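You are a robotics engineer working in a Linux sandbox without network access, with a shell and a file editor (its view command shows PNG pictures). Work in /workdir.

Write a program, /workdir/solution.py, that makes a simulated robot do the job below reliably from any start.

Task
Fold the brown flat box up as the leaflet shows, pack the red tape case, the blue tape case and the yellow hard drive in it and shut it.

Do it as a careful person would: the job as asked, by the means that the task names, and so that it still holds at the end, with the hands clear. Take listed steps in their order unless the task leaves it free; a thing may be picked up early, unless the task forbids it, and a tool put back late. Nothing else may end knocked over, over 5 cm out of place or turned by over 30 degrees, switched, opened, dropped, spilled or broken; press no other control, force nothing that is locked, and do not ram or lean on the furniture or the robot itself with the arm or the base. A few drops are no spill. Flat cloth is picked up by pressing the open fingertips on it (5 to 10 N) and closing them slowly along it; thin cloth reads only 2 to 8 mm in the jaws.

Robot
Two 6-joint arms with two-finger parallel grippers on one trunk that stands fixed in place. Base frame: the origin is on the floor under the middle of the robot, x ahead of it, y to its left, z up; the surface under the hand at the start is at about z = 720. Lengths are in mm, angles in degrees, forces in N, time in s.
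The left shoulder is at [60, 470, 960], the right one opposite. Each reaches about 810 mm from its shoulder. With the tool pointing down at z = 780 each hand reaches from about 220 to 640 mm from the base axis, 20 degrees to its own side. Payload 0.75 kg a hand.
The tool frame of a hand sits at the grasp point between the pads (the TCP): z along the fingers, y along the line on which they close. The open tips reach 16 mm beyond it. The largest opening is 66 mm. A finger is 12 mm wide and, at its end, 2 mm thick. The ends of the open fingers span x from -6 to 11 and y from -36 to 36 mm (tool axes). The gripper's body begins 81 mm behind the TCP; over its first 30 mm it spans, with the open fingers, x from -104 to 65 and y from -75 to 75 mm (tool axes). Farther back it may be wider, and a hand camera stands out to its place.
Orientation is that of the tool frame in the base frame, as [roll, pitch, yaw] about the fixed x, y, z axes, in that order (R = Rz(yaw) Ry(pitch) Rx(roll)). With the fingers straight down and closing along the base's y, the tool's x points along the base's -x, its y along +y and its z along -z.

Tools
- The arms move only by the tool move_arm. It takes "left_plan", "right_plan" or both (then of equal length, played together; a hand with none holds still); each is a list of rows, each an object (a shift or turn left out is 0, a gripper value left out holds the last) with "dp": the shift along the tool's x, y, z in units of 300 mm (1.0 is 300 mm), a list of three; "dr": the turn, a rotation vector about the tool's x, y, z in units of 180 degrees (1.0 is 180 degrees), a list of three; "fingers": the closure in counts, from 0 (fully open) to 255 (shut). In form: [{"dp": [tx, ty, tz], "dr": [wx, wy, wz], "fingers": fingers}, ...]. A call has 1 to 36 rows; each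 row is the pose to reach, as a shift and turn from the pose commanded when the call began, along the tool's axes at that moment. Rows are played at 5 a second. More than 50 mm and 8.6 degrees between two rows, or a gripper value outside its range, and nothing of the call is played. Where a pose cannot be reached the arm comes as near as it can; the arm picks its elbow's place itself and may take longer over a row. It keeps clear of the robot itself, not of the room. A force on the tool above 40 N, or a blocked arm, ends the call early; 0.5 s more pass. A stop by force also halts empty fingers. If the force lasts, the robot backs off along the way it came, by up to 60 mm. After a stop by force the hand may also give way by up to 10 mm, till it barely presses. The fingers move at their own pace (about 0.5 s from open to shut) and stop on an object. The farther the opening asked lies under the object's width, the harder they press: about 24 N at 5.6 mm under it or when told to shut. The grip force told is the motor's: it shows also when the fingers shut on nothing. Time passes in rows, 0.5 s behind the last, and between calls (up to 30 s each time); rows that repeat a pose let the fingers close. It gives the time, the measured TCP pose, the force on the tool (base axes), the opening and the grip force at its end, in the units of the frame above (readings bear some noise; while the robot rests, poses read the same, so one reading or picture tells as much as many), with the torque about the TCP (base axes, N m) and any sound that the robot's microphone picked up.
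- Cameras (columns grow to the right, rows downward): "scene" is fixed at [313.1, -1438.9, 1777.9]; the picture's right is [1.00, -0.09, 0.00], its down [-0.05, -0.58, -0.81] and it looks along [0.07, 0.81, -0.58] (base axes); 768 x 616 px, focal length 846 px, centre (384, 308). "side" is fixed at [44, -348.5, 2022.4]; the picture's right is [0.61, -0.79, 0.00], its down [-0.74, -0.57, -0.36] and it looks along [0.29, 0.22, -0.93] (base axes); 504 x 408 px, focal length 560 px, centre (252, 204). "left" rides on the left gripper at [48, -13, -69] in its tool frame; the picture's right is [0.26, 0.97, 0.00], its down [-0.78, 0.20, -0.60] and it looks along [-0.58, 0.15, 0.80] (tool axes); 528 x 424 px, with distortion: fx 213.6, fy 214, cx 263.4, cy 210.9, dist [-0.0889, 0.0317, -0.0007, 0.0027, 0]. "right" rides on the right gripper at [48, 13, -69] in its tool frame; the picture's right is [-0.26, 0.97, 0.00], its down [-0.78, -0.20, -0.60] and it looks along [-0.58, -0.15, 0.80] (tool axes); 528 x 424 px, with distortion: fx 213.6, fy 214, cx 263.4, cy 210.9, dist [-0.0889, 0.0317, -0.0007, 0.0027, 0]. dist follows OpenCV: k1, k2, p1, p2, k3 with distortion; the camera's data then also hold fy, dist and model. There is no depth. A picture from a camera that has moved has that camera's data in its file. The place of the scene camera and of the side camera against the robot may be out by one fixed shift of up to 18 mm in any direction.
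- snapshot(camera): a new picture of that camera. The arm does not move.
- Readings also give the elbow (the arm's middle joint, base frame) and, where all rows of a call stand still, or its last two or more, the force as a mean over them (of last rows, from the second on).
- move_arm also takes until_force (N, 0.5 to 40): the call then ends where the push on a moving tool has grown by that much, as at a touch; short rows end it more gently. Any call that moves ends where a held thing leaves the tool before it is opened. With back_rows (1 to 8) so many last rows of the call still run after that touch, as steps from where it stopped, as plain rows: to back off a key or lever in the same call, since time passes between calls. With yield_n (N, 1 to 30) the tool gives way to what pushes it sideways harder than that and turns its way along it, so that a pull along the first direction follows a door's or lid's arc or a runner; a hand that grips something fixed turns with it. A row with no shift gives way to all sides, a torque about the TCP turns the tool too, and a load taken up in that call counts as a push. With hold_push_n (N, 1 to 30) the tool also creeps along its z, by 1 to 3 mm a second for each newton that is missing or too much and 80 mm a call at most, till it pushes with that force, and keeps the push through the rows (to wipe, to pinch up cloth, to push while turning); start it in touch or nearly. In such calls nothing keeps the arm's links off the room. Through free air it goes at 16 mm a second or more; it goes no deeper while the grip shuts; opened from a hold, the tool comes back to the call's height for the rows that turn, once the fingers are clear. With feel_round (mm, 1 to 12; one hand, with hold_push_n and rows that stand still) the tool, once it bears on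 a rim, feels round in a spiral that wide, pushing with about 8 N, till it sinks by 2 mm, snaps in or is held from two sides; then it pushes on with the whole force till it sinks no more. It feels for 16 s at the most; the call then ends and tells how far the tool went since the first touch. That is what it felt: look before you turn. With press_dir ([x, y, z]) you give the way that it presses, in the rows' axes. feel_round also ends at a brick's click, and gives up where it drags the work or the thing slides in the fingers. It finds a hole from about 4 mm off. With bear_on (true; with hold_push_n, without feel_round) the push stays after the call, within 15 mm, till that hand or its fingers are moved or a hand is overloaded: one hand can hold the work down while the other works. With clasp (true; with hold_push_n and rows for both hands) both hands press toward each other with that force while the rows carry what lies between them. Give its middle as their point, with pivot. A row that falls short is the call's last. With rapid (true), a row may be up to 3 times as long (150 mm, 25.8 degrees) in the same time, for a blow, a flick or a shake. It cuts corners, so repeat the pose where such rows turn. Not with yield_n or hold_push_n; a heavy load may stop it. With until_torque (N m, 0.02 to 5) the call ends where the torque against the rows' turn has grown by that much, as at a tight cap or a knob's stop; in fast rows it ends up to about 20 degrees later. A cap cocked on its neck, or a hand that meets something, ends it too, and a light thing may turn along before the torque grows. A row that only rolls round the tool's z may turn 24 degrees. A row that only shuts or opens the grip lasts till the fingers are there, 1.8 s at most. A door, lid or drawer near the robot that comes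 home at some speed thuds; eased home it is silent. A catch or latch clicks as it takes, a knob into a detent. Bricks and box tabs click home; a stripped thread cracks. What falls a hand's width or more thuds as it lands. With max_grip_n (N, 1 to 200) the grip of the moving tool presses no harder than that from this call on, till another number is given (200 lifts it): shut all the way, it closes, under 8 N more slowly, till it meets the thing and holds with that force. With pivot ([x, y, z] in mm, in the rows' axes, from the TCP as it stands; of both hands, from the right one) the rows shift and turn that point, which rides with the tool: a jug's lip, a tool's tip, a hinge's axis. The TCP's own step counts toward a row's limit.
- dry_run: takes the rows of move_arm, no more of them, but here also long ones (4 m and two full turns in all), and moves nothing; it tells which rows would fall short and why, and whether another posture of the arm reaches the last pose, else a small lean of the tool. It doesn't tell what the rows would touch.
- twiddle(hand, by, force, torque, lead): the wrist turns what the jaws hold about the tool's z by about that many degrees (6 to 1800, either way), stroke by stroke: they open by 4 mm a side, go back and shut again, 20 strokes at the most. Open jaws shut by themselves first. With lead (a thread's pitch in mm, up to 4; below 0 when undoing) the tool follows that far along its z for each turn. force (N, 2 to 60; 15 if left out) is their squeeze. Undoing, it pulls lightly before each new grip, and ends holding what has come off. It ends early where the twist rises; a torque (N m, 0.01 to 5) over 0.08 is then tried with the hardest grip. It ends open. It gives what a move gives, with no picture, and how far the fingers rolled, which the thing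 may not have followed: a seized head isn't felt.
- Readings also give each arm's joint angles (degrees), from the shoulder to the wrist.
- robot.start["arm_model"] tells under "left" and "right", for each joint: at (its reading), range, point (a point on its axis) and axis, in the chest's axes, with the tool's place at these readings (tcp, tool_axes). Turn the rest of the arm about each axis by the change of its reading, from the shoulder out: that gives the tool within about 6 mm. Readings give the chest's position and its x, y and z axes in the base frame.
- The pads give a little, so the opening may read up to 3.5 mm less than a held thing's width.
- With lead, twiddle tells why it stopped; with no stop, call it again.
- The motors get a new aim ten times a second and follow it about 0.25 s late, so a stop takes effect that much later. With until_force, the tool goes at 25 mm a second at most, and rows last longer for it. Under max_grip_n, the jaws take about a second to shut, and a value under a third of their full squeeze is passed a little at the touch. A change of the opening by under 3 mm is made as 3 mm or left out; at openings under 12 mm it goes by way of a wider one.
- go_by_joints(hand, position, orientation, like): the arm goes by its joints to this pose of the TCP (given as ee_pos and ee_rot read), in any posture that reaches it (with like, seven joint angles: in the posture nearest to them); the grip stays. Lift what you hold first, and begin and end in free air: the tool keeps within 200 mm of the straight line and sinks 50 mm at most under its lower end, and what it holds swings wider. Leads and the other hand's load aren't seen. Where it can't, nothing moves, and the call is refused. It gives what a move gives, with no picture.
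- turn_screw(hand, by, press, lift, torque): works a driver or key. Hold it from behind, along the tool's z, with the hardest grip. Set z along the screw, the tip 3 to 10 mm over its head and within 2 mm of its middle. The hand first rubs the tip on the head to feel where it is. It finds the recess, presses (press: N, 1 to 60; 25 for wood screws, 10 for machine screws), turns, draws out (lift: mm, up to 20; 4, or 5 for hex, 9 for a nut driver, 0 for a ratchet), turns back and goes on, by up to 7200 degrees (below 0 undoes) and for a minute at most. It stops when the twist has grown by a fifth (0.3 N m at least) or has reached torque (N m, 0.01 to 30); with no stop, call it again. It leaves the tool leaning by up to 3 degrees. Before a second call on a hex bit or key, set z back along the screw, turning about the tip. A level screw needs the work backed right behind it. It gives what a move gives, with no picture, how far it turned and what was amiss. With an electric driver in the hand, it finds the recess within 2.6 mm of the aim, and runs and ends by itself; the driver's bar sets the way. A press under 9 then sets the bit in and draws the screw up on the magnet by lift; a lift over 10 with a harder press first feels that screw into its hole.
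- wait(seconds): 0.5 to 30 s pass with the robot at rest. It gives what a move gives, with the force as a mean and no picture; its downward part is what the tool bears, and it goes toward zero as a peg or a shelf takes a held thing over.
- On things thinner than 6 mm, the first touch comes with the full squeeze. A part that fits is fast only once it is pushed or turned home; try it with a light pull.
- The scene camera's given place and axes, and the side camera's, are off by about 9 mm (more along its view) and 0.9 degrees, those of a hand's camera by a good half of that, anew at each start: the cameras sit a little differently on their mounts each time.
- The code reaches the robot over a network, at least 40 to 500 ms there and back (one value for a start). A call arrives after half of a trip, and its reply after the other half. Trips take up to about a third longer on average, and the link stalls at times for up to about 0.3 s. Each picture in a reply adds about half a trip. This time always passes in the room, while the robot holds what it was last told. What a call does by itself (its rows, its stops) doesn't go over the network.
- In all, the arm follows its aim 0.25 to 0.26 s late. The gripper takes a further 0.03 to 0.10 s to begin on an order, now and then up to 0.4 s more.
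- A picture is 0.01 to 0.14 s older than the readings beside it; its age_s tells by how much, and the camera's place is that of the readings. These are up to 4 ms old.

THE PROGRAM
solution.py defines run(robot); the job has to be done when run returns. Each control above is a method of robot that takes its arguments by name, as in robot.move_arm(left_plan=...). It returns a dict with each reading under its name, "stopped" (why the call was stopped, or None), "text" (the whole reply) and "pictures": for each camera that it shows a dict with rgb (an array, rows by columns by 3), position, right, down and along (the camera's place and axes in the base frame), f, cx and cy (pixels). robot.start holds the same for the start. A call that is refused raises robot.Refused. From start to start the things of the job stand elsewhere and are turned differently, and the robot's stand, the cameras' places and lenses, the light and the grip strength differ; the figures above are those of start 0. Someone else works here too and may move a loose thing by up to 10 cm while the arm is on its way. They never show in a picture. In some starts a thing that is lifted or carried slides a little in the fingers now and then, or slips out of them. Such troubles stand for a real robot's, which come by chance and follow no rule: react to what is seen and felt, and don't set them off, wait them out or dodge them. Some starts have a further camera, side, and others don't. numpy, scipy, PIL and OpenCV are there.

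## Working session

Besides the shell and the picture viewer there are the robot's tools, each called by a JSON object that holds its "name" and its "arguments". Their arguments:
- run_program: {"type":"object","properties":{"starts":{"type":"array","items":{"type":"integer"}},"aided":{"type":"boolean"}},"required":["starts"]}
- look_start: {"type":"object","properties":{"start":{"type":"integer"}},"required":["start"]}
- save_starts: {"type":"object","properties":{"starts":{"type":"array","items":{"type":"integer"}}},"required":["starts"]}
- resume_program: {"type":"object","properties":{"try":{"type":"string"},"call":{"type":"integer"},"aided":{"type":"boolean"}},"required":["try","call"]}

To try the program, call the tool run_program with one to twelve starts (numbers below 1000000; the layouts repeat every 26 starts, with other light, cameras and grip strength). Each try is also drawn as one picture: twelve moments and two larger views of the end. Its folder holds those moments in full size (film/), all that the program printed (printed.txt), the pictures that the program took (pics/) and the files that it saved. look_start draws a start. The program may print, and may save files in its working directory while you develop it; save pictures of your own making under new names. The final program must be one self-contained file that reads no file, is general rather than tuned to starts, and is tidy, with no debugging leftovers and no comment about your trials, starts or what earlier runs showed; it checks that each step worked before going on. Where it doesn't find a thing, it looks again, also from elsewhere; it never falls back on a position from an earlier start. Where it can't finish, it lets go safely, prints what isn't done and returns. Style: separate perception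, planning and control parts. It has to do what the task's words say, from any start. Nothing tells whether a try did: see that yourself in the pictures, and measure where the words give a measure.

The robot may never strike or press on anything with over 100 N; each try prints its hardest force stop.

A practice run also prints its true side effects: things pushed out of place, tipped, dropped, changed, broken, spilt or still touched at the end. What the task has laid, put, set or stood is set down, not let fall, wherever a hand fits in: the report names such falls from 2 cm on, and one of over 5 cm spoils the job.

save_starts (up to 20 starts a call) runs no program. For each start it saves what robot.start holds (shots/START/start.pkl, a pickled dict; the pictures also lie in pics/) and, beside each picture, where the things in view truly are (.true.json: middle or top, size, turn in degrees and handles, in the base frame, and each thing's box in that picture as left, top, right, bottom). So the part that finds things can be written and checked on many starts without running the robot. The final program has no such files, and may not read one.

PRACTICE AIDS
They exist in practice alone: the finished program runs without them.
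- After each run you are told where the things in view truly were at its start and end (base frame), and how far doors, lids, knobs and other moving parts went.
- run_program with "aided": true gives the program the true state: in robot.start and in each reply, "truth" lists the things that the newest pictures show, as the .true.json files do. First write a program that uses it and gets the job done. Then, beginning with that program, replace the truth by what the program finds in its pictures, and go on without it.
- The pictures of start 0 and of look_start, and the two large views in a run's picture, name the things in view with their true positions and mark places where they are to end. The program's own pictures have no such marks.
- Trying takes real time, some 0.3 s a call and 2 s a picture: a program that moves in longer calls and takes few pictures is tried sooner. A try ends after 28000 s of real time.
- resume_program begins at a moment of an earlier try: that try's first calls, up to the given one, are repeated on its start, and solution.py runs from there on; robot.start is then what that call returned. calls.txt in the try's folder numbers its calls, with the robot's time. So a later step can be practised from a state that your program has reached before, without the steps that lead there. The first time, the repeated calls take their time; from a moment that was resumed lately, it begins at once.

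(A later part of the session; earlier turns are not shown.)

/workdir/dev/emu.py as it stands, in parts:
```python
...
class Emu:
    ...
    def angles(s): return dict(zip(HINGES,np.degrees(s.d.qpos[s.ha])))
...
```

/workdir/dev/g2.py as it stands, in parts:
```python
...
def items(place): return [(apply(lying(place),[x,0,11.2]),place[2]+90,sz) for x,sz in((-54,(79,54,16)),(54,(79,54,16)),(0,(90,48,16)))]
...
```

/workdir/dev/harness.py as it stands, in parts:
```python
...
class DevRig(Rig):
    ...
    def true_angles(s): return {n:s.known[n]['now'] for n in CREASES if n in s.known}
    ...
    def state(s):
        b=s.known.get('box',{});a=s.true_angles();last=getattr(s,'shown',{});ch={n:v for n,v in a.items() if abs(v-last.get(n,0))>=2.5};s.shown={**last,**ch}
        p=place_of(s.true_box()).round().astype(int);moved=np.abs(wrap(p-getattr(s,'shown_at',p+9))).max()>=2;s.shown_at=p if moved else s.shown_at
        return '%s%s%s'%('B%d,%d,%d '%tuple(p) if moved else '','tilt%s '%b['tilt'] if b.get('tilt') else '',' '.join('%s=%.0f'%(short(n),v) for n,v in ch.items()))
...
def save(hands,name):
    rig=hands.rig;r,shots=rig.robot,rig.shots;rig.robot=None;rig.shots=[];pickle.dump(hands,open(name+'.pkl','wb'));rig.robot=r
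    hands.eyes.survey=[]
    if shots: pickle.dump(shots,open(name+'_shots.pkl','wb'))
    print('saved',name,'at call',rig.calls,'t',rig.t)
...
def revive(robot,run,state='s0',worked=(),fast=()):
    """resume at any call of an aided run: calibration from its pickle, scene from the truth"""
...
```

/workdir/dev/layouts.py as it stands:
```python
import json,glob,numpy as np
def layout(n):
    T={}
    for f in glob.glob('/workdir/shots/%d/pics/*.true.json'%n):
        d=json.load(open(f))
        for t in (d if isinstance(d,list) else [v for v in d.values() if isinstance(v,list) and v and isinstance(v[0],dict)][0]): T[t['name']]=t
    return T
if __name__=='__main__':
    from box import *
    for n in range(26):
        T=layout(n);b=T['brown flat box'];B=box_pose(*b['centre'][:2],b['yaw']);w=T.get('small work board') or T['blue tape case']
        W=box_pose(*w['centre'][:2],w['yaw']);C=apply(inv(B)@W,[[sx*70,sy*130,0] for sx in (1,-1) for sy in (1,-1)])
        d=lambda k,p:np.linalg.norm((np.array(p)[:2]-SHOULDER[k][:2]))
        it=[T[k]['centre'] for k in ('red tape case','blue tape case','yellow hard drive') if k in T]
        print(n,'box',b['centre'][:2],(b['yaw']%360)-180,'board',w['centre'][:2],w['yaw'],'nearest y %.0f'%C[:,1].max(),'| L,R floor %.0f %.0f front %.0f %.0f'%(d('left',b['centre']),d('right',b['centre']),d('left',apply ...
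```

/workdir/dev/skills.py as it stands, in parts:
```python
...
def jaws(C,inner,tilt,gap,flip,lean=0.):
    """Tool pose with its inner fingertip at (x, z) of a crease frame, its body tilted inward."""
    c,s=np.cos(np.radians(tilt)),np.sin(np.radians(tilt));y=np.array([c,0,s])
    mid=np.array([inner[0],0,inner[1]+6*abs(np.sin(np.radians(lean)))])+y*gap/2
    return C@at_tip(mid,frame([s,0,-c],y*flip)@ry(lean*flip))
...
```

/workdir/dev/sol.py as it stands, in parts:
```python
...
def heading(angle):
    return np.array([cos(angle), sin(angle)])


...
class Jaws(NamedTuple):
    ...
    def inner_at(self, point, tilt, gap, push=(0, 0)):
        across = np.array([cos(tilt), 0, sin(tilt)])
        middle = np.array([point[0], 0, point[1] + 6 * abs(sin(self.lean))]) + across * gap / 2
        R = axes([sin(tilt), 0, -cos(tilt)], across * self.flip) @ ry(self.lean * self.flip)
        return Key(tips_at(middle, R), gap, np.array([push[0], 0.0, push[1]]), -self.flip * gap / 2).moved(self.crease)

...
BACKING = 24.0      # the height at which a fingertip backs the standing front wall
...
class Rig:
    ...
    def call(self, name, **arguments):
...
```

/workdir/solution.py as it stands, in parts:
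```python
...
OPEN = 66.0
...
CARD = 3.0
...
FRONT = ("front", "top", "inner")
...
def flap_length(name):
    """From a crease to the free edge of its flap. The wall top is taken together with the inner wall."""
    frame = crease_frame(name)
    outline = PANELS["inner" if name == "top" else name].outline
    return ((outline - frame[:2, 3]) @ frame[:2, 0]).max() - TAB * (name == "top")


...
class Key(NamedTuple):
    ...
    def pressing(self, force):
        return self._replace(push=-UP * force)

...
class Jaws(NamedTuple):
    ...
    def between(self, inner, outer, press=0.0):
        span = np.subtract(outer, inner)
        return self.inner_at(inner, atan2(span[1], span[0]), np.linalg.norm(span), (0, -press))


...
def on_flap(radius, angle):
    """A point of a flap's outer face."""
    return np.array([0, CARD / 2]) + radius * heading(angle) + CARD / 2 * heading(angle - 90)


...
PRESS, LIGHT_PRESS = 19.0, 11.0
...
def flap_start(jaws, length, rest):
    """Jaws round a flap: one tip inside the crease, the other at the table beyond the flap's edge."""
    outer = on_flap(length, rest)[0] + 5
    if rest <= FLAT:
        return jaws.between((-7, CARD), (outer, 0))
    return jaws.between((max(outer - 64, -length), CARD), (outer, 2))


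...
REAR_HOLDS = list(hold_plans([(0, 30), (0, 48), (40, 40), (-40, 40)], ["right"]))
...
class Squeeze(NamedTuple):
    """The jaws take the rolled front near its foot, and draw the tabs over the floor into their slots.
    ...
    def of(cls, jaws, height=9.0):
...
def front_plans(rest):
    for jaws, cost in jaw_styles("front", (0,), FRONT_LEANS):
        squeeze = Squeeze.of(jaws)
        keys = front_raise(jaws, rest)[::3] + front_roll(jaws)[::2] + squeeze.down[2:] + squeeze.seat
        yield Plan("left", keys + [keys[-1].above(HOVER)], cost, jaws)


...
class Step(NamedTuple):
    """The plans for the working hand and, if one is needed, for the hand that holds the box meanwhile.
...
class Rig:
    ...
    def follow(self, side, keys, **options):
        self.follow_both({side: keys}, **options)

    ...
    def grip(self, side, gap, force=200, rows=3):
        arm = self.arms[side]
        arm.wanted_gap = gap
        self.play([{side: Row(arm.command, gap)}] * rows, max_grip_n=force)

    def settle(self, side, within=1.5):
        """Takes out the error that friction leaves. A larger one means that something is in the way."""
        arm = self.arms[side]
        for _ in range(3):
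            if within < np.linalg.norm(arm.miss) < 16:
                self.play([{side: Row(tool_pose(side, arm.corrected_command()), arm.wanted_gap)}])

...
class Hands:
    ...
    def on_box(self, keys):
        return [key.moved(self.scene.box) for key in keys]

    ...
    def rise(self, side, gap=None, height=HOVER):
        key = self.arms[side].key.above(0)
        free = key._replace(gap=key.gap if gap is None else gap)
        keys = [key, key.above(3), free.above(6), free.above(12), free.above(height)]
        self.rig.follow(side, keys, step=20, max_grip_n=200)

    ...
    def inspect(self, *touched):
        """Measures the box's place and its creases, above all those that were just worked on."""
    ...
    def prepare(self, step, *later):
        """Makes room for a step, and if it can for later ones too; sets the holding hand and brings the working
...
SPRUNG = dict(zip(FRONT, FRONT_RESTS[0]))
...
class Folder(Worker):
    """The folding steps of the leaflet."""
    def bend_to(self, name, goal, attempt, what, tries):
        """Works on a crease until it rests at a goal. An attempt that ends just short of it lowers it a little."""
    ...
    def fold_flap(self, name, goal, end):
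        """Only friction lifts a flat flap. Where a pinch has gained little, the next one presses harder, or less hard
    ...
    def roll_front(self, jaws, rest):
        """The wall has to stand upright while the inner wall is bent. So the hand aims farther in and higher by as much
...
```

```bash
cd /workdir; cat dev/harness.py | head -120; grep -n "def land" -A25 src/70_hands.py; grep -n "def rise" -A16 src/70_hands.py
```

```text
"""dev harness: truth in place of perception, logging, save/load"""
import sys,pickle,traceback,time
import sol
from sol import *
np.set_printoptions(precision=1,suppress=True,linewidth=220)
TRUE_NAMES={'front wall':'front','wall top':'top','inner wall':'inner','back wall':'back','lid flap':'tuck','right lid wing':'right wing','left lid wing':'left wing',
 'sideR':'right side','sideL':'left side','fearR':'right front ear','fearL':'left front ear','bearR':'right back ear','bearL':'left back ear','wingR':'right wing','wingL':'left wing'}
def short(n): return ''.join(w[0] for w in n.split()) if ' ' in n else n[:2]
def things(truth):
    return {TRUE_NAMES.get(n,n):t for t in truth or [] for n in [t['name'].replace('brown flat box ','').replace('brown flat ','')]}
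def hinge_mid(n):
    p=PANELS[n];ax=np.abs(p.axis);on=p.outline[np.abs((p.outline-p.hinge)@ax[::-1])<1]@ax
    return np.r_[np.array(p.hinge)*ax[::-1]+ax*(on.max()+on.min())/2,1.5]
class DevRig(Rig):
    calls=0;verbose=True;t=0;bias=None;other=False
    def __init__(s,robot):
        super().__init__(robot);s.known={};s.now={};s.shots=[];s.take(robot.start)
    def take(s,r):
        s.now=things(r.get('truth'));s.known.update(s.now)
    def call(s,name,**kw):
        s.calls+=1;r=super().call(name,**kw);s.last=r;s.take(r);s.t=r.get('t',getattr(s,'t',0))
        for l in r['text'].split('\n'):
            if l and not l.startswith(('t:','left_','right_','chest','left joints','right joints','taken','stops so far')): print('TEXT',s.calls,l[:200])
        for side in SIDES:
          if side+'_plan' in kw and s.verbose and name=='move_arm' and apply(s.arms[side].pose,TIP)[2]<TABLE+s.verbose: s.report(side,len(kw[side+'_plan']))
        return r
    chunk=0
    def play(s,rows,**o):
        if not s.chunk or all(apply(r.command,TIP)[2]>TABLE+s.verbose+30 for r in rows[-1].values()): return super().play(rows,**o)
        for i in range(0,len(rows),s.chunk): super().play(rows[i:i+s.chunk],**o)
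    def log(s,side,r,tag=''):
        a=s.arms[side];c=joints_for(side,a.command,a.q);T=tool_pose(side,a.q)
        Jr=np.array([rotvec(tool_pose(side,a.q+d)[:3,:3]@T[:3,:3].T) for d in np.eye(6)*1e-3]).T*1e3
        tau=jacobian(side,a.q,np.zeros(3)).T@a.force*np.degrees(1e-3)+Jr.T@np.array(r[side+'_torque'])
        s.__dict__.setdefault('data',[]).append(dict(tag=tag,side=side,cmd=c,q=a.q.copy(),tau=tau,F=a.force.copy(),aim=a.aim.copy(),sense=a.sense.copy(),load=a.load.copy(),push=a.push.copy()))
    def true_angles(s): return {n:s.known[n]['now'] for n in CREASES if n in s.known}
    def true_box(s):
        b=s.known['box'];x=np.array([*b['centre'][:2],b['yaw']]);F=panel_poses({**dict.fromkeys(CREASES,0.),**s.true_angles()})
        ns=[n for n in CREASES if 'pivot' in s.now.get(n,{}) and 'wing' not in n and 'ear' not in n]
        if len(ns)>2 and 'box' in s.now:
            P=np.array([apply(F[n],hinge_mid(n)) for n in ns]+[[0,0,1.5]]);Q=np.array([s.now[n]['pivot'] for n in ns]+[b['centre']])
            x=least_squares(lambda x:(apply(lying(x),P)-Q)[:,:2].ravel(),x).x
        return lying(x)
    def state(s):
        b=s.known.get('box',{});a=s.true_angles();last=getattr(s,'shown',{});ch={n:v for n,v in a.items() if abs(v-last.get(n,0))>=2.5};s.shown={**last,**ch}
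        p=place_of(s.true_box()).round().astype(int);moved=np.abs(wrap(p-getattr(s,'shown_at',p+9))).max()>=2;s.shown_at=p if moved else s.shown_at
        return '%s%s%s'%('B%d,%d,%d '%tuple(p) if moved else '','tilt%s '%b['tilt'] if b.get('tilt') else '',' '.join('%s=%.0f'%(short(n),v) for n,v in ch.items()))
    def report(s,side,n):
        if 'box' not in s.known: return
        a=s.arms[side];B=s.true_box();f=lambda v:'[%s]'%' '.join('%d'%round(x) for x in v);o=s.arms[OTHER[side]]
        if s.bias is not None: B=lying(place_of(B)+s.bias)
        tips=apply(inv(B)@a.pose,TIP+np.outer([-1,1],[0,a.gap/2,0]));tips=tips[np.argsort(tips[:,1])]
        print('%d %s%d %s F%s g%.0f/%.0f%s %s'%(s.calls,side[0],n,f(tips[0])+f(tips[1]) if a.gap>2 else f(tips[0]),f(a.force@B[:3,:3]),a.gap,s.last[side+'_grasp_force'],
              ' o%sF%s'%(f(apply(inv(B)@o.pose,TIP)),f(o.force@B[:3,:3])) if s.other and apply(o.pose,TIP)[2]<TABLE+50 else '',s.state()))
class TruthEyes(Eyes):
    """real survey; afterwards the truth drives and the pictures are recorded"""
    recording=None;live=False
    def shot(s,name,picture=None):
        shot=super().shot(name,picture)
        if s.recording is not None: s.recording.append(shot)
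        return shot
    def views_of(s,point):
        s.recording=[];v=super().views_of(point);s.last,s.recording=s.recording,None;return v
    def note(s,kind,arg):
        rig=s.rig;items={n:lying([*t['centre'][:2],t['yaw']],t['foot_top_z'][0]) for n,t in rig.known.items() if n in ITEM_SIZES}
        shots=[x._replace(picture={**x.picture,'rgb':cv2.imencode('.png',x.picture['rgb'])[1]}) for x in s.last]
        rig.shots.append(dict(call=rig.calls,kind=kind,arg=arg,shots=shots,scene=copy.deepcopy(replace(s.scene,bystanders={})),box=rig.true_box(),angles=rig.true_angles(),items=items,now=list(rig.now),hold=None))
        s.scene.box=rig.true_box();s.scene.angles.update(rig.true_angles());s.scene.items.update(items)
        S=s.scene;S.packed[:]=[n for n,T in S.items.items() if (np.abs((inv(S.box)@T)[:2,3])<[100,75]).all()]
        return True
    def check_box(s,views): return s.note('check',None)
    def study_box(s,views,touched,wide=False):
        s.note('study',touched);print(s.rig.calls,'t%.0f'%s.rig.t,'look',*map(short,touched),s.rig.state());return True
    def place_item(s,name,views):
        if not s.live: return super().place_item(name,views)
        s.note('item',name);S=s.scene;T=inv(S.box)@S.items[name];print(s.rig.calls,'item',name[:3],np.r_[T[:3,3],wrap(place_of(T)[2],180)].round());return True
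class Watched(TruthEyes):
    """real perception drives; the truth, if there is any, is printed beside it"""
    bias=None
    def note(s,kind,arg,ok,before):
        rig=s.rig;S=s.scene;shots=[x._replace(picture={**x.picture,'rgb':cv2.imencode('.png',x.picture['rgb'])[1]}) for x in s.last];true='box' in rig.known
        items={n:lying([*t['centre'][:2],t['yaw']],t['foot_top_z'][0]) for n,t in rig.known.items() if n in ITEM_SIZES}
        rig.shots.append(dict(call=rig.calls,kind=kind,arg=arg,shots=shots,scene=before,after=s.copy(),ok=ok,box=rig.true_box() if true else S.box,angles=rig.true_angles() if true else dict(S.angles),items=items,now=list(rig.now),hold=None))
        if not true: return '',{}
        e=wrap(place_of(S.box)-place_of(rig.true_box()));s.bias=rig.bias=e if s.bias is None else s.bias
        return ('' if (np.abs(e-s.bias)<[2.5,2.5,1]).all() else 'ERR%s'%(e-s.bias).round()),rig.true_angles()
    def copy(s): return copy.deepcopy(replace(s.scene,bystanders={}))
    def check_box(s,views):
        b=s.copy();ok=Eyes.check_box(s,views);e,_=s.note('check',None,ok,b);d=apart(b.box,s.scene.box)
        if e or not ok or d[0]>6: print(s.rig.calls,'check',ok,e,'moved %.0f'%d[0])
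        return ok
    def study_box(s,views,touched,wide=False):
        b=s.copy();ok=Eyes.study_box(s,views,touched,wide);e,T=s.note('study',touched,ok,b);S=s.scene;d=apart(b.box,S.box);true=Scene(angles={**S.angles,**T})
        f=lambda n:'%s%s=%.0f'%('*'*(n in touched),short(n),S.bend(n))+('(%.0f)'%true.bend(n) if abs(true.bend(n)-S.bend(n))>4 else '')
        print(s.rig.calls,'t%.0f'%s.rig.t,*[f(n) for n in CREASES if n!='inner' and (n in touched or abs(true.bend(n)-S.bend(n))>12 or abs(b.bend(n)-S.bend(n))>8)],e,'' if ok else 'LOST' if s.box_lost else 'DOUBT','box %s'%place_of(S.box).round() if d[0]>8 or d[1]>3 else '');return ok
    def place_item(s,name,views):
        if not s.live: return Eyes.place_item(s,name,views)
        b=s.copy();ok=Eyes.place_item(s,name,views);s.note('item',name,ok,b);S=s.scene;g=lambda B,T:np.r_[(inv(B)@T)[:3,3],wrap(place_of(inv(B)@T)[2],180)].round()
        if name not in S.items: print(s.rig.calls,'item',name[:3],'not seen');return ok
        t=s.rig.shots[-1];a=g(S.box,S.items[name]);e=wrap(a-g(t['box'],t['items'][name]),180) if name in t['items'] else a*0
        print(s.rig.calls,'item',name[:3],a.astype(int),'' if ok else 'NOT SEEN','ERR%s'%e if np.abs(e).max()>3 else '');return ok
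def setup(robot,eyes=Watched):
    rig=DevRig(robot);rig.verbose=0;scene=Scene();return Hands(rig,eyes(rig,scene,robot.start),scene)
def survey_report(hands):
    S,E,rig=hands.scene,hands.eyes,hands.rig;c=E.calibration
    print('survey',[sum(n==k for n,*_ in c.sightings) for k in c.mounts],'greys',{k[:2]:(np.median(v,0)*100).round() for k,v in E.greys.items() if v},'offsets',c.offset('left'),c.offset('right'))
    b=S.bystanders.get('board');w=rig.known.get('small work board');print('edge',S.edge,'board',b and (b.half[:2]*2).round(),b and w and (b.pose[:2,3]-w['centre'][:2]).round(),end=' ')
    if 'box' in rig.known: print('box err',wrap(place_of(S.box)-place_of(rig.true_box())),'items',*[np.r_[T[:3,3]+[0,0,8]-rig.known[n]['centre'],wrap(place_of(T)[2]-rig.known[n]['yaw'],180)] for n,T in S.items.items() if n in rig.known])
def chain_of(hands,first=0,last=9):
    for i,(what,step) in list(enumerate(job(hands).items()))[first:last]:
        t=time.process_time()
        try: step()
        except (Stuck,Mishap) as e:
            print('STOPPED in',what,':',e);save(hands,'stop');hands.retire();return
        except Exception: save(hands,'stop');raise
        if i==0: survey_report(hands);hands.eyes.live=True
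        print('== done',what,'cpu %.0f'%(time.process_time()-t),end=' ');save(hands,'s%d'%i)
    if last==9: hands.retire();print('FINISHED',hands.rig.state() if 'box' in hands.rig.known else '')
def save(hands,name):
    rig=hands.rig;r,shots=rig.robot,rig.shots;rig.robot=None;rig.shots=[];pickle.dump(hands,open(name+'.pkl','wb'));rig.robot=r
39:    def land(self, side, key, press=0.0, within=1.5):
40-        """Comes down on a key from where the hand hovers."""
41-        if abs(key.gap - self.arms[side].wanted_gap) > 6:
42-            self.rig.grip(side, key.gap, rows=2)
43-        self.rig.follow(side, [key.above(HOVER), key.above(8)], step=20, max_grip_n=200)
44-        self.rig.settle(side, within)
45-        self.rig.follow(side, [key.above(4), key] + [key.pressing(press)] * (press > 0), step=4)
46-
47-    def rise(self, side, gap=None, height=HOVER):
48-        key = self.arms[side].key.above(0)
49-        free = key._replace(gap=key.gap if gap is None else gap)
50-        keys = [key, key.above(3), free.above(6), free.above(12), free.above(height)]
51-        self.rig.follow(side, keys, step=20, max_grip_n=200)
52-
53-    def let_go(self):
54-        if self.hold:
55-            side, self.hold = self.hold.side, None
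56-            self.rise(side, height=HOVER + 15)
57-
58-    def recover(self, touched):
59-        """After a mishap: frees the hands and looks again."""
60-        self.come_free()
61-        try:
62-            self.inspect(*touched)
63-        except Mishap as mishap:
64-            print(f"looking again: {mishap}")
47:    def rise(self, side, gap=None, height=HOVER):
48-        key = self.arms[side].key.above(0)
49-        free = key._replace(gap=key.gap if gap is None else gap)
50-        keys = [key, key.above(3), free.above(6), free.above(12), free.above(height)]
51-        self.rig.follow(side, keys, step=20, max_grip_n=200)
52-
53-    def let_go(self):
54-        if self.hold:
55-            side, self.hold = self.hold.side, None
56-            self.rise(side, height=HOVER + 15)
57-
58-    def recover(self, touched):
59-        """After a mishap: frees the hands and looks again."""
60-        self.come_free()
61-        try:
62-            self.inspect(*touched)
63-        except Mishap as mishap:
```

```bash
cd /workdir; cat > /tmp/probe_low.py <<'EOF'
import sys
sys.path.insert(0,'/workdir/dev')
from harness import *
class F(Folder):
    def roll_flap(s,side,jaws,name,rest,end,press):
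        s.jaws=jaws;L=flap_length(name);s.inner=(on_flap(L,rest)[0]-(flap_start(jaws,L,rest).gap-5),CARD);print('inner',s.inner)
        return super().roll_flap(side,jaws,name,rest,end,press)
    def turn_raised_flap(s,side,roll):
        s.rig.chunk=0;super().turn_raised_flap(side,roll);s.rig.chunk=2
        way=lambda pts:s.hands.on_box([s.jaws.between(s.inner,p,PRESS) for p in pts])
        for k in range(2):
            print('-- back');s.rig.follow(side,way([(6,16),(13,6)]),turn=5,step=5)
            print('-- low');s.rig.follow(side,way([(7,6),(2,9),(-4,12),(-8,14)]),turn=4,step=3,dwell=2)
        s.rig.chunk=0
@guard
def run(robot):
    hands=revive(robot,'084_start187');rig,S=hands.rig,hands.scene
    S.angles['top']+=S.angles['inner'];S.angles['inner']=0.;hands.eyes.last_angles=dict(S.angles)
    hands.inspect('top')
    rig.verbose=30
    F(hands).fold_flap('top',56,122)
    print('TRUE',{n:round(rig.true_angles()[n],1) for n in FRONT},'SEEN',{n:round(S.angles[n],1) for n in FRONT})
EOF
cp /tmp/probe_low.py solution.py
```

```text
(no output)
```

{"name": "resume_program", "arguments": {"try": "083_start187", "call": 359, "aided": true}}

```text
start 187: the program ran to its end; ended at 673 s after 47 calls; force stops 0; side effects: none; picture: runs/086_start187/film.png
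truly, at the start (base frame, mm): brown flat box middle [481.0, -235.0, 721.0], turned 154.0 degrees; red tape case middle [437.0, 91.0, 740.0], turned -158.0 degrees; brown flat box inside top [481.0, -236.0, 723.0], turned 154.0 degrees; blue tape case middle [405.0, 170.0, 740.0], turned -158.0 degrees; yellow hard drive middle [373.0, 248.0, 740.0], turned -158.0 degrees; brown flat box right side middle [371.0, -181.0, 721.0], turned to 0.0 degrees (shut 90.0, open 0.0); brown flat box right front ear middle [415.0, -91.0, 721.0], turned to -0.0 degrees (shut 90.0, open 0.0); small work board middle [405.0, 170.0, 726.0], turned -158.0 degrees; brown flat box front wall middle [524.0, -147.0, 721.0], turned to -0.0 degrees (shut 90.0, open 0.0); brown flat box wall top middle [535.0, -124.0, 721.0], turned to -0.0 degrees (shut 90.0, open 0.0); brown flat box right back ear middle [328.0, -269.0, 721.0], turned to 0.0 degrees (shut 90.0, open 0.0); brown flat box inner wall middle [546.0, -102.0, 721.0], turned to 0.0 degrees (shut 90.0, open 0.0); brown flat box back wall middle [438.0, -323.0, 721.0], turned to -0.0 degrees (shut 90.0, open 0.0); brown flat box right lid wing middle [295.0, -360.0, 721.0], turned to 0.0 degrees (shut 90.0, open 0.0); brown flat box left side middle [592.0, -289.0, 721.0], turned to 0.0 degrees (shut 90.0, open 0.0); brown flat box left front ear middle [636.0, -198.0, 721.0], turned to -0.0 degrees (shut 90.0, open 0.0)
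truly, at the end (base frame, mm): brown flat box middle [370.0, -222.0, 722.0], turned 168.0 degrees; red tape case middle [437.0, 91.0, 740.0], turned -158.0 degrees; brown flat box inside top [370.0, -224.0, 723.0], turned 168.0 degrees; blue tape case middle [405.0, 170.0, 740.0], turned -158.0 degrees; yellow hard drive middle [373.0, 248.0, 740.0], turned -158.0 degrees; brown flat box inner wall middle [397.0, -96.0, 744.0], turned to 73.2 degrees (shut 90.0, open 0.0); brown flat box right front ear middle [312.0, -135.0, 744.0], turned to 89.0 degrees (shut 90.0, open 0.0); brown flat box wall top middle [396.0, -102.0, 722.0], turned to 9.4 degrees (shut 90.0, open 0.0); brown flat box front wall middle [391.0, -126.0, 722.0], turned to -0.0 degrees (shut 90.0, open 0.0); brown flat box left front ear middle [459.0, -166.0, 744.0], turned to 89.9 degrees (shut 90.0, open 0.0); brown flat box right side middle [270.0, -201.0, 743.0], turned to 87.7 degrees (shut 90.0, open 0.0); brown flat box left side middle [470.0, -244.0, 743.0], turned to 88.2 degrees (shut 90.0, open 0.0); brown flat box right back ear middle [277.0, -283.0, 744.0], turned to 75.6 degrees (shut 90.0, open 0.0); brown flat box left back ear middle [430.0, -316.0, 744.0], turned to 76.7 degrees (shut 90.0, open 0.0); brown flat box back wall middle [350.0, -318.0, 722.0], turned to -0.0 degrees (shut 90.0, open 0.0); small work board middle [405.0, 170.0, 726.0], turned -158.0 degrees
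truly, parts that move: brown flat box right side turns from 90 (shut) to 0 (open) degrees: 0 at the start, 0 to 87.7 on the way, 87.7 at the end; brown flat box right front ear turns from 90 (shut) to 0 (open) degrees: -0 at the start, -0 to 89.1 on the way, 89 at the end; brown flat box front wall turns from 90 (shut) to 0 (open) degrees: -0 at the start, -0.1 to 0.1 on the way, -0 at the end; brown flat box wall top turns from 90 (shut) to 0 (open) degrees: -0 at the start, -0 to 19.1 on the way, 9.4 at the end; brown flat box right back ear turns from 90 (shut) to 0 (open) degrees: 0 at the start, 0 to 75.7 on the way, 75.6 at the end; brown flat box inner wall turns from 90 (shut) to 0 (open) degrees: 0 at the start, 0 to 126.2 on the way, 73.2 at the end; brown flat box back wall turns from 90 (shut) to 0 (open) degrees: -0 at the start, -0.2 to -0 on the way, -0 at the end; brown flat box right lid wing turns from 90 (shut) to 0 (open) degrees: 0 at the start, 0 to 0 on the way, 0 at the end
```

```bash
cd /workdir; cp versions/v3.py solution.py; cut -c1-160 $(ls -d runs/*_start187 | tail -1)/printed.txt | head -70
```

```text
revived B375,-213,168 to=8 in=41 rs=88 rfe=89 rbe=76 ls=88 lfe=90 lbe=77
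7 t611 *to=44(50)   
inner (np.float64(-23.934737444378527), 3.0)
12 r4 [-2 -158 8][-1 -92 9] F[2 5 1] g66/0 
13 r1 [-2 -161 8][-2 -95 9] F[-3 -4 -2] g66/0 
14 r1 [-1 -160 10][-1 -94 11] F[-2 -3 -3] g66/0 
15 r4 [-1 -160 2][-1 -94 3] F[-5 -5 22] g65/0 
16 r15 [-2 -114 26][-2 -95 4] F[-3 -5 18] g29/0 to=19 in=108
17 r2 [-2 -111 21][-2 -96 4] F[-2 -3 24] g23/0 in=118
-- back
19 r2 [-2 -115 21][-2 -95 4] F[0 0 18] g26/0 to=15 in=114
20 r2 [-2 -120 19][-2 -95 4] F[0 2 18] g30/0 in=105
21 r2 [-2 -124 16][-2 -95 4] F[0 -2 18] g32/0 to=12 in=97
22 r2 [-2 -128 11][-2 -95 3] F[1 1 20] g34/0 in=86
23 r2 [-2 -132 6][-2 -95 3] F[0 3 21] g37/0 in=74
-- low
24 r2 [-2 -127 6][-2 -95 3] F[-4 -6 17] g32/4 in=83
25 r2 [-2 -123 10][-2 -95 3] F[-5 -8 15] g29/9 to=18 in=104
26 r2 [-2 -121 12][-2 -98 3] F[-5 -9 15] g25/4 in=111
27 r2 [-2 -117 14][-2 -98 4] F[-5 -9 15] g22/1 in=118
28 r2 [-2 -113 14][-2 -98 4] F[-4 -7 14] g19/0 B373,-215,168 in=126
29 r2 [-2 -113 14][-2 -98 3] F[-5 -7 16] g19/0 
-- back
30 r2 [-2 -123 16][-2 -99 4] F[2 3 21] g27/0 B372,-217,168 to=11 in=104
31 r2 [-3 -129 13][-2 -98 3] F[3 5 22] g32/0 in=89
32 r2 [-3 -133 9][-2 -98 3] F[3 4 21] g35/0 in=78
33 r1 [-3 -136 6][-3 -98 3] F[2 4 23] g38/0 in=72
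-- low
34 r2 [-2 -129 6][-2 -98 3] F[-4 -5 17] g31/0 in=78
35 r2 [-2 -125 9][-2 -98 3] F[-3 -5 17] g28/5 to=15 in=94
36 r2 [-2 -121 12][-2 -98 3] F[-3 -5 18] g25/4 in=111
37 r2 [-2 -117 14][-3 -98 3] F[-1 -2 18] g22/1 in=118
38 r2 [-3 -114 15][-3 -98 4] F[-3 -5 13] g19/0 in=125
39 r2 [-3 -114 15][-3 -98 4] F[-4 -8 15] g19/0 
40 r2 [-3 -116 16][-3 -100 4] F[4 1 5] g20/2 in=121
41 r10 [-3 -162 34][-3 -104 3] F[0 4 17] g65/0 B370,-223,168 to=9 in=73
46 t671 *to=74(83)   box [ 372. -221.  168.]
TRUE {'front': -0.0, 'top': 9.4, 'inner': 73.2} SEEN {'front': np.float64(-1.8), 'top': np.float64(72.2), 'inner': np.float64(1.4)}
                                                                                                                                                                
```

```bash
cd /workdir; cat > /tmp/probe_high.py <<'EOF'
import sys
sys.path.insert(0,'/workdir/dev')
from harness import *
@guard
def run(robot):
    hands=revive(robot,'084_start187');rig,S=hands.rig,hands.scene
    S.angles['top']+=S.angles['inner'];S.angles['inner']=0.;hands.eyes.last_angles=dict(S.angles)
    hands.inspect('top');f=Folder(hands);rig.heard=''
    f.fold_flap('top',56,122)
    f.bend_to('front',16,f.lift_front,'lift',5)
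    rest=min(S.angles['front'],SPRUNG['front'])
    jaws=hands.prepare(Step(list(front_plans(rest)),REAR_HOLDS)).style
    rig.verbose=60;print(rig.state())
    f.roll_front(jaws,rest);save(hands,'rolled')
    arm=rig.arms['left'];follow=lambda keys,**o:rig.follow('left',hands.on_box(keys),**o)
    for height in (20,15,11,8):
        print('-- height',height);sq=Squeeze.of(jaws,height)
        follow(sq.down,step=4,dwell=1);rig.settle('left',2.5)
        follow(sq.shut,step=3,dwell=3)
        for _ in range(2):
            if 11<arm.gap<25: follow(sq.rock,step=4,dwell=2)
        if arm.gap<14:
            follow(sq.seat,step=4,dwell=2);rig.grip('left',0,force=12)
        else: follow([sq.seat[0].pressing(4)])
        rig.grip('left',max(arm.gap+8,22))
        if 'click' in rig.heard: break
    hands.rise('left',30 if 'click' in rig.heard else OPEN)
    print('TRUE',{n:round(rig.true_angles()[n],1) for n in FRONT},rig.heard)
EOF
cp /tmp/probe_high.py solution.py
```

```text
(no output)
```

{"name": "resume_program", "arguments": {"try": "083_start187", "call": 359, "aided": true}}

```text
start 187: the program ran to its end; ended at 772 s after 107 calls; force stops 0; side effects: masters is still touched; masters inner is still touched; picture: runs/087_start187/film.png
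truly, at the start (base frame, mm): brown flat box middle [481.0, -235.0, 721.0], turned 154.0 degrees; red tape case middle [437.0, 91.0, 740.0], turned -158.0 degrees; brown flat box inside top [481.0, -236.0, 723.0], turned 154.0 degrees; blue tape case middle [405.0, 170.0, 740.0], turned -158.0 degrees; yellow hard drive middle [373.0, 248.0, 740.0], turned -158.0 degrees; brown flat box right side middle [371.0, -181.0, 721.0], turned to 0.0 degrees (shut 90.0, open 0.0); brown flat box right front ear middle [415.0, -91.0, 721.0], turned to -0.0 degrees (shut 90.0, open 0.0); small work board middle [405.0, 170.0, 726.0], turned -158.0 degrees; brown flat box front wall middle [524.0, -147.0, 721.0], turned to -0.0 degrees (shut 90.0, open 0.0); brown flat box wall top middle [535.0, -124.0, 721.0], turned to -0.0 degrees (shut 90.0, open 0.0); brown flat box right back ear middle [328.0, -269.0, 721.0], turned to 0.0 degrees (shut 90.0, open 0.0); brown flat box inner wall middle [546.0, -102.0, 721.0], turned to 0.0 degrees (shut 90.0, open 0.0); brown flat box back wall middle [438.0, -323.0, 721.0], turned to -0.0 degrees (shut 90.0, open 0.0); brown flat box right lid wing middle [295.0, -360.0, 721.0], turned to 0.0 degrees (shut 90.0, open 0.0); brown flat box left side middle [592.0, -289.0, 721.0], turned to 0.0 degrees (shut 90.0, open 0.0); brown flat box left front ear middle [636.0, -198.0, 721.0], turned to -0.0 degrees (shut 90.0, open 0.0)
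truly, at the end (base frame, mm): brown flat box middle [342.0, -108.0, 721.0], turned 167.0 degrees; red tape case middle [437.0, 91.0, 740.0], turned -158.0 degrees; brown flat box inside top [342.0, -110.0, 723.0], turned 167.0 degrees; blue tape case middle [405.0, 170.0, 740.0], turned -158.0 degrees; yellow hard drive middle [373.0, 248.0, 740.0], turned -158.0 degrees; brown flat box inner wall middle [365.0, -7.0, 781.0], turned to 40.4 degrees (shut 90.0, open 0.0); brown flat box left back ear middle [400.0, -202.0, 742.0], turned to 76.7 degrees (shut 90.0, open 0.0); brown flat box wall top middle [366.0, -5.0, 758.0], turned to 8.3 degrees (shut 90.0, open 0.0); brown flat box front wall middle [362.0, -20.0, 738.0], turned to 50.1 degrees (shut 90.0, open 0.0); brown flat box back wall middle [321.0, -204.0, 721.0], turned to 0.2 degrees (shut 90.0, open 0.0); brown flat box left side middle [441.0, -131.0, 743.0], turned to 92.0 degrees (shut 90.0, open 0.0); brown flat box right front ear middle [286.0, -20.0, 744.0], turned to 89.4 degrees (shut 90.0, open 0.0); brown flat box left front ear middle [430.0, -53.0, 742.0], turned to 90.2 degrees (shut 90.0, open 0.0); brown flat box right back ear middle [248.0, -169.0, 743.0], turned to 75.6 degrees (shut 90.0, open 0.0); brown flat box right side middle [243.0, -86.0, 743.0], turned to 88.9 degrees (shut 90.0, open 0.0); brown flat box lid middle [300.0, -295.0, 722.0], turned to -0.1 degrees (shut 90.0, open 0.0)
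truly, parts that move: brown flat box right side turns from 90 (shut) to 0 (open) degrees: 0 at the start, 0 to 88.9 on the way, 88.9 at the end; brown flat box right front ear turns from 90 (shut) to 0 (open) degrees: -0 at the start, -0 to 89.6 on the way, 89.4 at the end; brown flat box front wall turns from 90 (shut) to 0 (open) degrees: -0 at the start, -0.1 to 89.7 on the way, 50.1 at the end; brown flat box wall top turns from 90 (shut) to 0 (open) degrees: -0 at the start, -0 to 17.8 on the way, 8.3 at the end; brown flat box right back ear turns from 90 (shut) to 0 (open) degrees: 0 at the start, 0 to 75.7 on the way, 75.6 at the end; brown flat box inner wall turns from 90 (shut) to 0 (open) degrees: 0 at the start, 0 to 118.6 on the way, 40.4 at the end; brown flat box back wall turns from 90 (shut) to 0 (open) degrees: -0 at the start, -0.2 to 0.3 on the way, 0.2 at the end; brown flat box right lid wing turns from 90 (shut) to 0 (open) degrees: 0 at the start, 0 to 0 on the way, 0 at the end
```

```bash
cd /workdir; cp versions/v3.py solution.py; cut -c1-140 $(ls -d runs/*_start187 | tail -1)/printed.txt | head -90
```

```text
revived B375,-213,168 to=8 in=41 rs=88 rfe=89 rbe=76 ls=88 lfe=90 lbe=77
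7 t611 *to=44(50)   
25 t645 *to=74   
41 t668   
45 check True ERR[-1.  3.  0.] moved 2
52 check True ERR[-1.  4.  0.] moved 1
61 t695 *fr=28 *to=70 ERR[-5.  1.  1.]  
66 check True ERR[-7.  3.  1.] moved 2
B343,-109,168 fr=28 in=59 ls=92
68 l4 [10 -134 31][10 -79 68] F[3 -2 1] g66/0 
69 l11 [8 -79 26][8 -38 78] F[0 -4 3] g66/0 fr=90
70 l5 [11 -81 17][11 -46 44] F[2 -2 2] g44/0 fr=82 to=13 in=100
TEXT 71 stopped in row 6 (left hand): the held thing left the tool; the commanded pose is now the measured one
71 l6 [12 -85 14][11 -48 19] F[-1 0 0] g37/1 fr=71 to=9 in=69
74 l2 [13 -83 18][12 -47 23] F[1 -3 -4] g37/1 fr=74
saved rolled at call 74 t 719.2
-- height 20
75 l7 [10 -88 18][10 -58 18] F[4 -2 20] g30/32 in=74
76 l1 [10 -85 19][10 -55 19] F[2 1 10] g30/32 to=6
77 l1 [10 -84 19][9 -54 19] F[9 -6 6] g30/33 
78 l1 [10 -88 18][10 -58 18] F[12 -9 10] g30/33 B342,-111,169 to=8
79 l7 [11 -104 8][10 -75 10] F[-4 8 -2] g30/31 fr=48 in=91
80 l3 [10 -92 21][9 -65 19] F[10 -13 12] g28/33 fr=69 in=70
81 l3 [9 -97 21][8 -61 19] F[-2 2 0] g36/1 fr=64
-- height 15
82 l9 [9 -88 17][9 -58 16] F[5 -3 22] g30/32 fr=72 in=75
83 l1 [9 -87 16][8 -56 16] F[7 -7 22] g30/33 
84 l7 [9 -105 5][9 -75 7] F[-2 6 -2] g30/32 fr=46 in=95
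85 l3 [9 -95 15][8 -66 13] F[10 -13 12] g30/31 fr=64 in=81
86 l3 [9 -99 15][8 -61 13] F[0 1 0] g38/0 fr=61 in=69
-- height 11
TEXT 87 stopped in row 8 (left hand): the held thing left the tool; the commanded pose is now the measured one
87 l9 [9 -87 6][9 -63 5] F[2 -2 6] g24/0 fr=73 in=56
90 l1 [9 -88 6][9 -63 5] F[5 -7 10] g25/1 
91 l1 [9 -88 6][9 -63 6] F[0 -3 1] g24/0 
92 l1 [10 -82 11][9 -59 11] F[5 -9 -1] g23/4 fr=79 to=6 in=53
93 l1 [9 -83 11][9 -60 10] F[-4 3 0] g23/1 
94 l7 [9 -80 13][9 -77 13] F[-2 10 -1] g3/14 to=1 in=23
95 l5 [8 -79 14][8 -75 13] F[3 -3 17] g3/13 fr=86
96 l3 [8 -78 14][8 -75 13] F[3 -2 17] g3/13 
97 l3 [10 -92 7][10 -70 5] F[4 -6 15] g22/0 fr=70 to=10 in=42
-- height 8
98 l10 [11 -84 6][11 -60 5] F[7 -6 17] g25/3 fr=75 in=47
99 l1 [11 -84 6][11 -59 6] F[6 -6 9] g25/3 
100 l1 [11 -82 6][10 -57 6] F[8 -6 3] g25/5 fr=78 to=6
101 l1 [11 -82 7][10 -57 7] F[7 -5 0] g25/5 
102 l7 [11 -79 10][11 -77 10] F[-6 15 -1] g2/33 to=1 in=20
103 l5 [10 -78 10][10 -75 10] F[3 -4 18] g2/33 B342,-108,167 fr=88
104 l3 [10 -78 10][10 -75 10] F[2 -3 18] g3/14 
105 l3 [11 -90 7][10 -69 5] F[5 -6 18] g21/0 fr=72 to=10 in=39
TRUE {'front': 50.2, 'top': 8.3, 'inner': 40.2} 
                                                                                                                                            
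```

```bash
cd /workdir; grep -n "def on_inner_wall" -B8 -A6 src/50_motions.py; grep -n "def until" -A28 src/70_hands.py; cat > /tmp/probe_mandrel.py <<'EOF'
import sys
sys.path.insert(0,'/workdir/dev')
from harness import *
import sol
def on_stiff(bend,r):
    return np.array([0,CARD/2])+42.9*heading(90)+6.9*heading(108)+r*heading(90+bend)+CARD/2*heading(bend)
def high_roll(jaws):
    keys=[]
    for bend,(out,up) in {60:(-10,-1),85:(-8,-4),110:(-7,-5),135:(-6,-4),155:(-5,-2)}.items():
        key=jaws.between(on_stiff(bend,22),(CARD/2,BACKING));keys.append(key._replace(push=jaws.crease[:3,:3]@[out,0,up],at=0.))
    return keys
@guard
def run(robot):
    hands=revive(robot,'084_start187');rig,S=hands.rig,hands.scene
    S.angles['top']+=S.angles['inner'];S.angles['inner']=0.;hands.eyes.last_angles=dict(S.angles)
    hands.inspect('top');f=Folder(hands);rig.heard=''
    f.fold_flap('top',56,122)
    f.bend_to('front',16,f.lift_front,'lift',5)
    rest=min(S.angles['front'],SPRUNG['front'])
    jaws=hands.prepare(Step(list(front_plans(rest)),REAR_HOLDS)).style
    rig.verbose=60;print(rig.state());sol.front_roll=high_roll;rig.chunk=5
    f.roll_front(jaws,rest);rig.chunk=0
    arm=rig.arms['left'];follow=lambda keys,**o:rig.follow('left',hands.on_box(keys),**o)
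    key=lambda z,gap,push,tilt=0:jaws.inner_at(np.array([-4,z])-gap/2*heading(tilt),tilt,gap,push)._replace(at=0.)
    for z in (26,18):
        print('-- pinch',z)
        follow([key(z,18,(-4,-2))._replace()],step=4,dwell=1)
        follow([key(z,0,(0,0))],step=4,dwell=5)
        follow([key(z,0,(0,0),-6),key(z,0,(0,0),6),key(z,0,(0,0),0)],turn=3,dwell=2)
        rig.call('wait',seconds=8);print(rig.state(),rig.heard)
        rig.grip('left',18)
    for height in (9,7,11):
        if 'click' in rig.heard: break
        print('-- height',height);sq=Squeeze.of(jaws,height)
        follow(sq.down[2:],step=4,dwell=1);rig.settle('left',2.5)
        follow(sq.shut,step=3,dwell=3)
        for _ in range(2):
            if 11<arm.gap<25: follow(sq.rock,step=4,dwell=2)
        if arm.gap<14:
            follow(sq.seat,step=4,dwell=2);rig.grip('left',0,force=12)
        else: follow([sq.seat[0].pressing(4)])
        rig.grip('left',max(arm.gap+8,22))
    hands.rise('left',30 if 'click' in rig.heard else OPEN)
    print('TRUE',{n:round(rig.true_angles()[n],1) for n in FRONT},rig.heard)
EOF
cp /tmp/probe_mandrel.py solution.py
```

```text
230-        yield from (Plan(side, keys, cost, R, (PANELS[name].parent,)) for side in SIDES)
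231-
232-
233-# ---- the front: wall, wall top and inner wall roll over the ears
234-
235-FRONT_LEANS = (0, 12, -12, 24, -24, 34, -34)
236-
237-
238:def on_inner_wall(bend, radius):
239-    """A point of the inner wall's outer face while the front wall stands; 'bend' is that of both upper creases."""
240-    return (np.array([0, CARD / 2 + 42.9]) + 6.9 * heading(90 + min(bend, 90))
241-            + radius * heading(90 + bend) + CARD / 2 * heading(bend))
242-
243-
244-def front_lift(jaws, top):
283:    def until(self, done, attempt, what, tries, touched=()):
284-        """Repeats an attempt, which may touch some creases, until the pictures show that it is done."""
285-        for _ in range(tries):
286-            if done():
287-                return
288-            try:
289-                attempt()
290-            except Mishap as mishap:
291-                print(f"{what}: {mishap}")
292-                self.hands.recover(touched)
293-        if not done():
294-            raise Stuck(f"could not {what}")
295-
296-
297-class Surveyor(Worker):
298-    """The first look round: it calibrates arms and cameras on the flat blank, and finds the other things."""
299-
300-    def survey(self):
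301-        self.mapped = False
302-        self.until(lambda: self.mapped, self.attempt, "make out the flat box", 3)
303-        for name in ITEM_SIZES:
304-            if name not in self.scene.items:
305-                self.hands.find_item(name)
306-
307-    def attempt(self):
308-        hands, eyes = self.hands, self.eyes
309-        found = eyes.find_blank()
310-        for side in SIDES:
311-            hands.park(side)
```

{"name": "resume_program", "arguments": {"try": "083_start187", "call": 359, "aided": true}}

```text
start 187: the program ran to its end; ended at 826 s after 136 calls; force stops 0; side effects: masters is still touched; picture: runs/088_start187/film.png
truly, at the start (base frame, mm): brown flat box middle [481.0, -235.0, 721.0], turned 154.0 degrees; red tape case middle [437.0, 91.0, 740.0], turned -158.0 degrees; brown flat box inside top [481.0, -236.0, 723.0], turned 154.0 degrees; blue tape case middle [405.0, 170.0, 740.0], turned -158.0 degrees; yellow hard drive middle [373.0, 248.0, 740.0], turned -158.0 degrees; brown flat box right side middle [371.0, -181.0, 721.0], turned to 0.0 degrees (shut 90.0, open 0.0); brown flat box right front ear middle [415.0, -91.0, 721.0], turned to -0.0 degrees (shut 90.0, open 0.0); small work board middle [405.0, 170.0, 726.0], turned -158.0 degrees; brown flat box front wall middle [524.0, -147.0, 721.0], turned to -0.0 degrees (shut 90.0, open 0.0); brown flat box wall top middle [535.0, -124.0, 721.0], turned to -0.0 degrees (shut 90.0, open 0.0); brown flat box right back ear middle [328.0, -269.0, 721.0], turned to 0.0 degrees (shut 90.0, open 0.0); brown flat box inner wall middle [546.0, -102.0, 721.0], turned to 0.0 degrees (shut 90.0, open 0.0); brown flat box back wall middle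 [438.0, -323.0, 721.0], turned to -0.0 degrees (shut 90.0, open 0.0); brown flat box right lid wing middle [295.0, -360.0, 721.0], turned to 0.0 degrees (shut 90.0, open 0.0); brown flat box left side middle [592.0, -289.0, 721.0], turned to 0.0 degrees (shut 90.0, open 0.0); brown flat box left front ear middle [636.0, -198.0, 721.0], turned to -0.0 degrees (shut 90.0, open 0.0)
truly, at the end (base frame, mm): brown flat box middle [335.0, -101.0, 721.0], turned 161.0 degrees; red tape case middle [437.0, 91.0, 740.0], turned -158.0 degrees; brown flat box inside top [334.0, -103.0, 723.0], turned 161.0 degrees; blue tape case middle [405.0, 170.0, 740.0], turned -158.0 degrees; yellow hard drive middle [373.0, 248.0, 740.0], turned -158.0 degrees; brown flat box inner wall middle [361.0, -23.0, 768.0], turned to 78.4 degrees (shut 90.0, open 0.0); brown flat box left back ear middle [382.0, -201.0, 742.0], turned to 76.7 degrees (shut 90.0, open 0.0); brown flat box wall top middle [368.0, -4.0, 759.0], turned to 32.5 degrees (shut 90.0, open 0.0); brown flat box back wall middle [303.0, -194.0, 721.0], turned to 0.1 degrees (shut 90.0, open 0.0); brown flat box front wall middle [364.0, -16.0, 739.0], turned to 52.5 degrees (shut 90.0, open 0.0); brown flat box left side middle [430.0, -134.0, 743.0], turned to 92.1 degrees (shut 90.0, open 0.0); brown flat box right front ear middle [289.0, -8.0, 742.0], turned to 89.2 degrees (shut 90.0, open 0.0); brown flat box left front ear middle [428.0, -56.0, 742.0], turned to 89.4 degrees (shut 90.0, open 0.0); brown flat box right back ear middle [236.0, -151.0, 742.0], turned to 75.5 degrees (shut 90.0, open 0.0); brown flat box right side middle [239.0, -69.0, 743.0], turned to 91.8 degrees (shut 90.0, open 0.0); brown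 flat box lid middle [273.0, -282.0, 722.0], turned to -0.1 degrees (shut 90.0, open 0.0)
truly, parts that move: brown flat box right side turns from 90 (shut) to 0 (open) degrees: 0 at the start, 0 to 91.8 on the way, 91.8 at the end; brown flat box right front ear turns from 90 (shut) to 0 (open) degrees: -0 at the start, -0 to 90.2 on the way, 89.2 at the end; brown flat box front wall turns from 90 (shut) to 0 (open) degrees: -0 at the start, -0.1 to 90.8 on the way, 52.5 at the end; brown flat box wall top turns from 90 (shut) to 0 (open) degrees: -0 at the start, -0 to 59.5 on the way, 32.5 at the end; brown flat box right back ear turns from 90 (shut) to 0 (open) degrees: 0 at the start, 0 to 75.7 on the way, 75.5 at the end; brown flat box inner wall turns from 90 (shut) to 0 (open) degrees: 0 at the start, 0 to 139.3 on the way, 78.4 at the end; brown flat box back wall turns from 90 (shut) to 0 (open) degrees: -0 at the start, -0.2 to 0.3 on the way, 0.1 at the end; brown flat box right lid wing turns from 90 (shut) to 0 (open) degrees: 0 at the start, 0 to 0 on the way, 0 at the end
```

```bash
cd /workdir; cp versions/v3.py solution.py; cut -c1-140 $(ls -d runs/*_start187 | tail -1)/printed.txt | head -90
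```

```text
revived B375,-213,168 to=8 in=41 rs=88 rfe=89 rbe=76 ls=88 lfe=90 lbe=77
7 t611 *to=44(50)   
25 t645 *to=71(78)   
41 t668   
45 check True ERR[-3.  3.  0.] moved 3
52 check True ERR[-5.  5.  0.] moved 3
61 t696 *fr=26 *to=70(65) ERR[-6.  1.  1.]  
67 check True ERR[-3.  1.  0.] moved 4
79 t724 fr=18(28)   
83 check True ERR[-3.  1.  0.] moved 2
90 check True ERR[-3.  2.  0.] moved 0
B338,-106,162 fr=28 in=58 ls=92
92 l4 [4 -135 30][4 -80 66] F[4 -2 2] g66/0 
93 l1 [3 -132 30][3 -77 67] F[5 -4 2] g66/0 
94 l5 [0 -108 18][0 -53 54] F[4 -5 1] g66/1 fr=34
95 l5 [1 -84 29][1 -41 79] F[-2 -5 3] g66/0 fr=78
96 l1 [3 -81 23][3 -40 75] F[-2 -5 2] g66/1 fr=82
TEXT 97 stopped in row 4 (left hand): the held thing left the tool; the commanded pose is now the measured one
97 l4 [2 -82 24][3 -57 54] F[-2 -2 1] g40/2 B337,-109,162 to=12 in=86
100 l5 [3 -77 27][3 -63 35] F[-4 1 -9] g16/32 fr=90 in=139
-- pinch 26
101 l6 [3 -77 32][4 -60 32] F[5 -4 5] g17/2 to=16 in=136
102 l6 [3 -76 31][3 -64 32] F[-5 9 2] g12/30 to=26
103 l10 [3 -76 32][3 -65 33] F[-5 9 -1] g11/25 to=34 in=131 rs=90
 
105 l3 [3 -79 34][3 -60 35] F[-3 7 -1] g19/2 fr=87 to=28 in=120
-- pinch 18
106 l3 [7 -79 21][7 -60 21] F[3 -1 5] g19/2 fr=91 in=132
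107 l6 [7 -76 20][7 -67 20] F[-1 8 0] g9/33 to=50 in=126
108 l10 [7 -76 19][7 -68 19] F[-3 7 -3] g8/33 to=58 in=121
 
110 l3 [7 -81 21][7 -62 21] F[-3 7 -3] g18/2 to=48 in=119
-- height 9
111 l4 [8 -84 5][8 -60 5] F[10 -9 12] g24/0 
112 l1 [7 -78 9][7 -53 9] F[5 -4 0] g25/2 fr=88 to=44 in=111
113 l1 [6 -82 6][6 -57 6] F[-7 9 0] g24/2 in=119
114 l1 [7 -82 6][7 -58 6] F[-2 3 2] g24/1 
115 l7 [9 -76 5][9 -68 6] F[-7 14 0] g9/32 B337,-104,160 fr=91 to=57 in=122
116 l5 [9 -77 6][9 -68 5] F[5 -2 14] g8/34 
117 l3 [9 -77 6][9 -68 5] F[1 2 18] g9/14 
118 l3 [8 -87 7][7 -66 5] F[5 -3 19] g21/0 
-- height 7
119 l3 [8 -77 5][7 -53 5] F[-4 4 6] g24/0 fr=88 to=45 in=111
120 l1 [8 -77 5][7 -53 5] F[13 -11 14] g24/0 
121 l1 [8 -77 5][7 -53 5] F[16 -12 14] g24/0 
122 l1 [3 -77 7][2 -54 7] F[6 -5 1] g24/2 
123 l7 [2 -76 5][2 -68 6] F[-10 17 -1] g9/32 B335,-102,161 fr=91 to=57 in=122
124 l5 [2 -77 6][2 -68 6] F[6 -3 16] g8/33 
125 l3 [2 -77 6][2 -68 6] F[5 -4 17] g8/14 
126 l3 [1 -87 7][1 -67 5] F[8 -8 20] g21/0 
-- height 11
127 l4 [4 -78 6][3 -54 6] F[-7 5 3] g24/0 fr=88 to=46 in=112
128 l1 [4 -77 6][3 -54 6] F[0 2 -1] g24/1 
129 l1 [3 -78 9][3 -53 9] F[4 -5 -5] g25/4 to=43
130 l1 [3 -78 10][2 -53 10] F[0 0 -6] g25/4 
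131 l7 [3 -76 8][3 -68 9] F[-10 17 -5] g8/33 fr=91 to=57 in=122
132 l5 [2 -77 8][2 -68 8] F[7 -4 17] g8/33 to=59
133 l3 [2 -77 8][2 -68 8] F[3 -1 14] g9/14 in=120
134 l3 [2 -85 7][2 -64 5] F[1 0 18] g21/0 to=54
TRUE {'front': 52.5, 'top': 32.5, 'inner': 78.4} 
                                                                                                                                            
```

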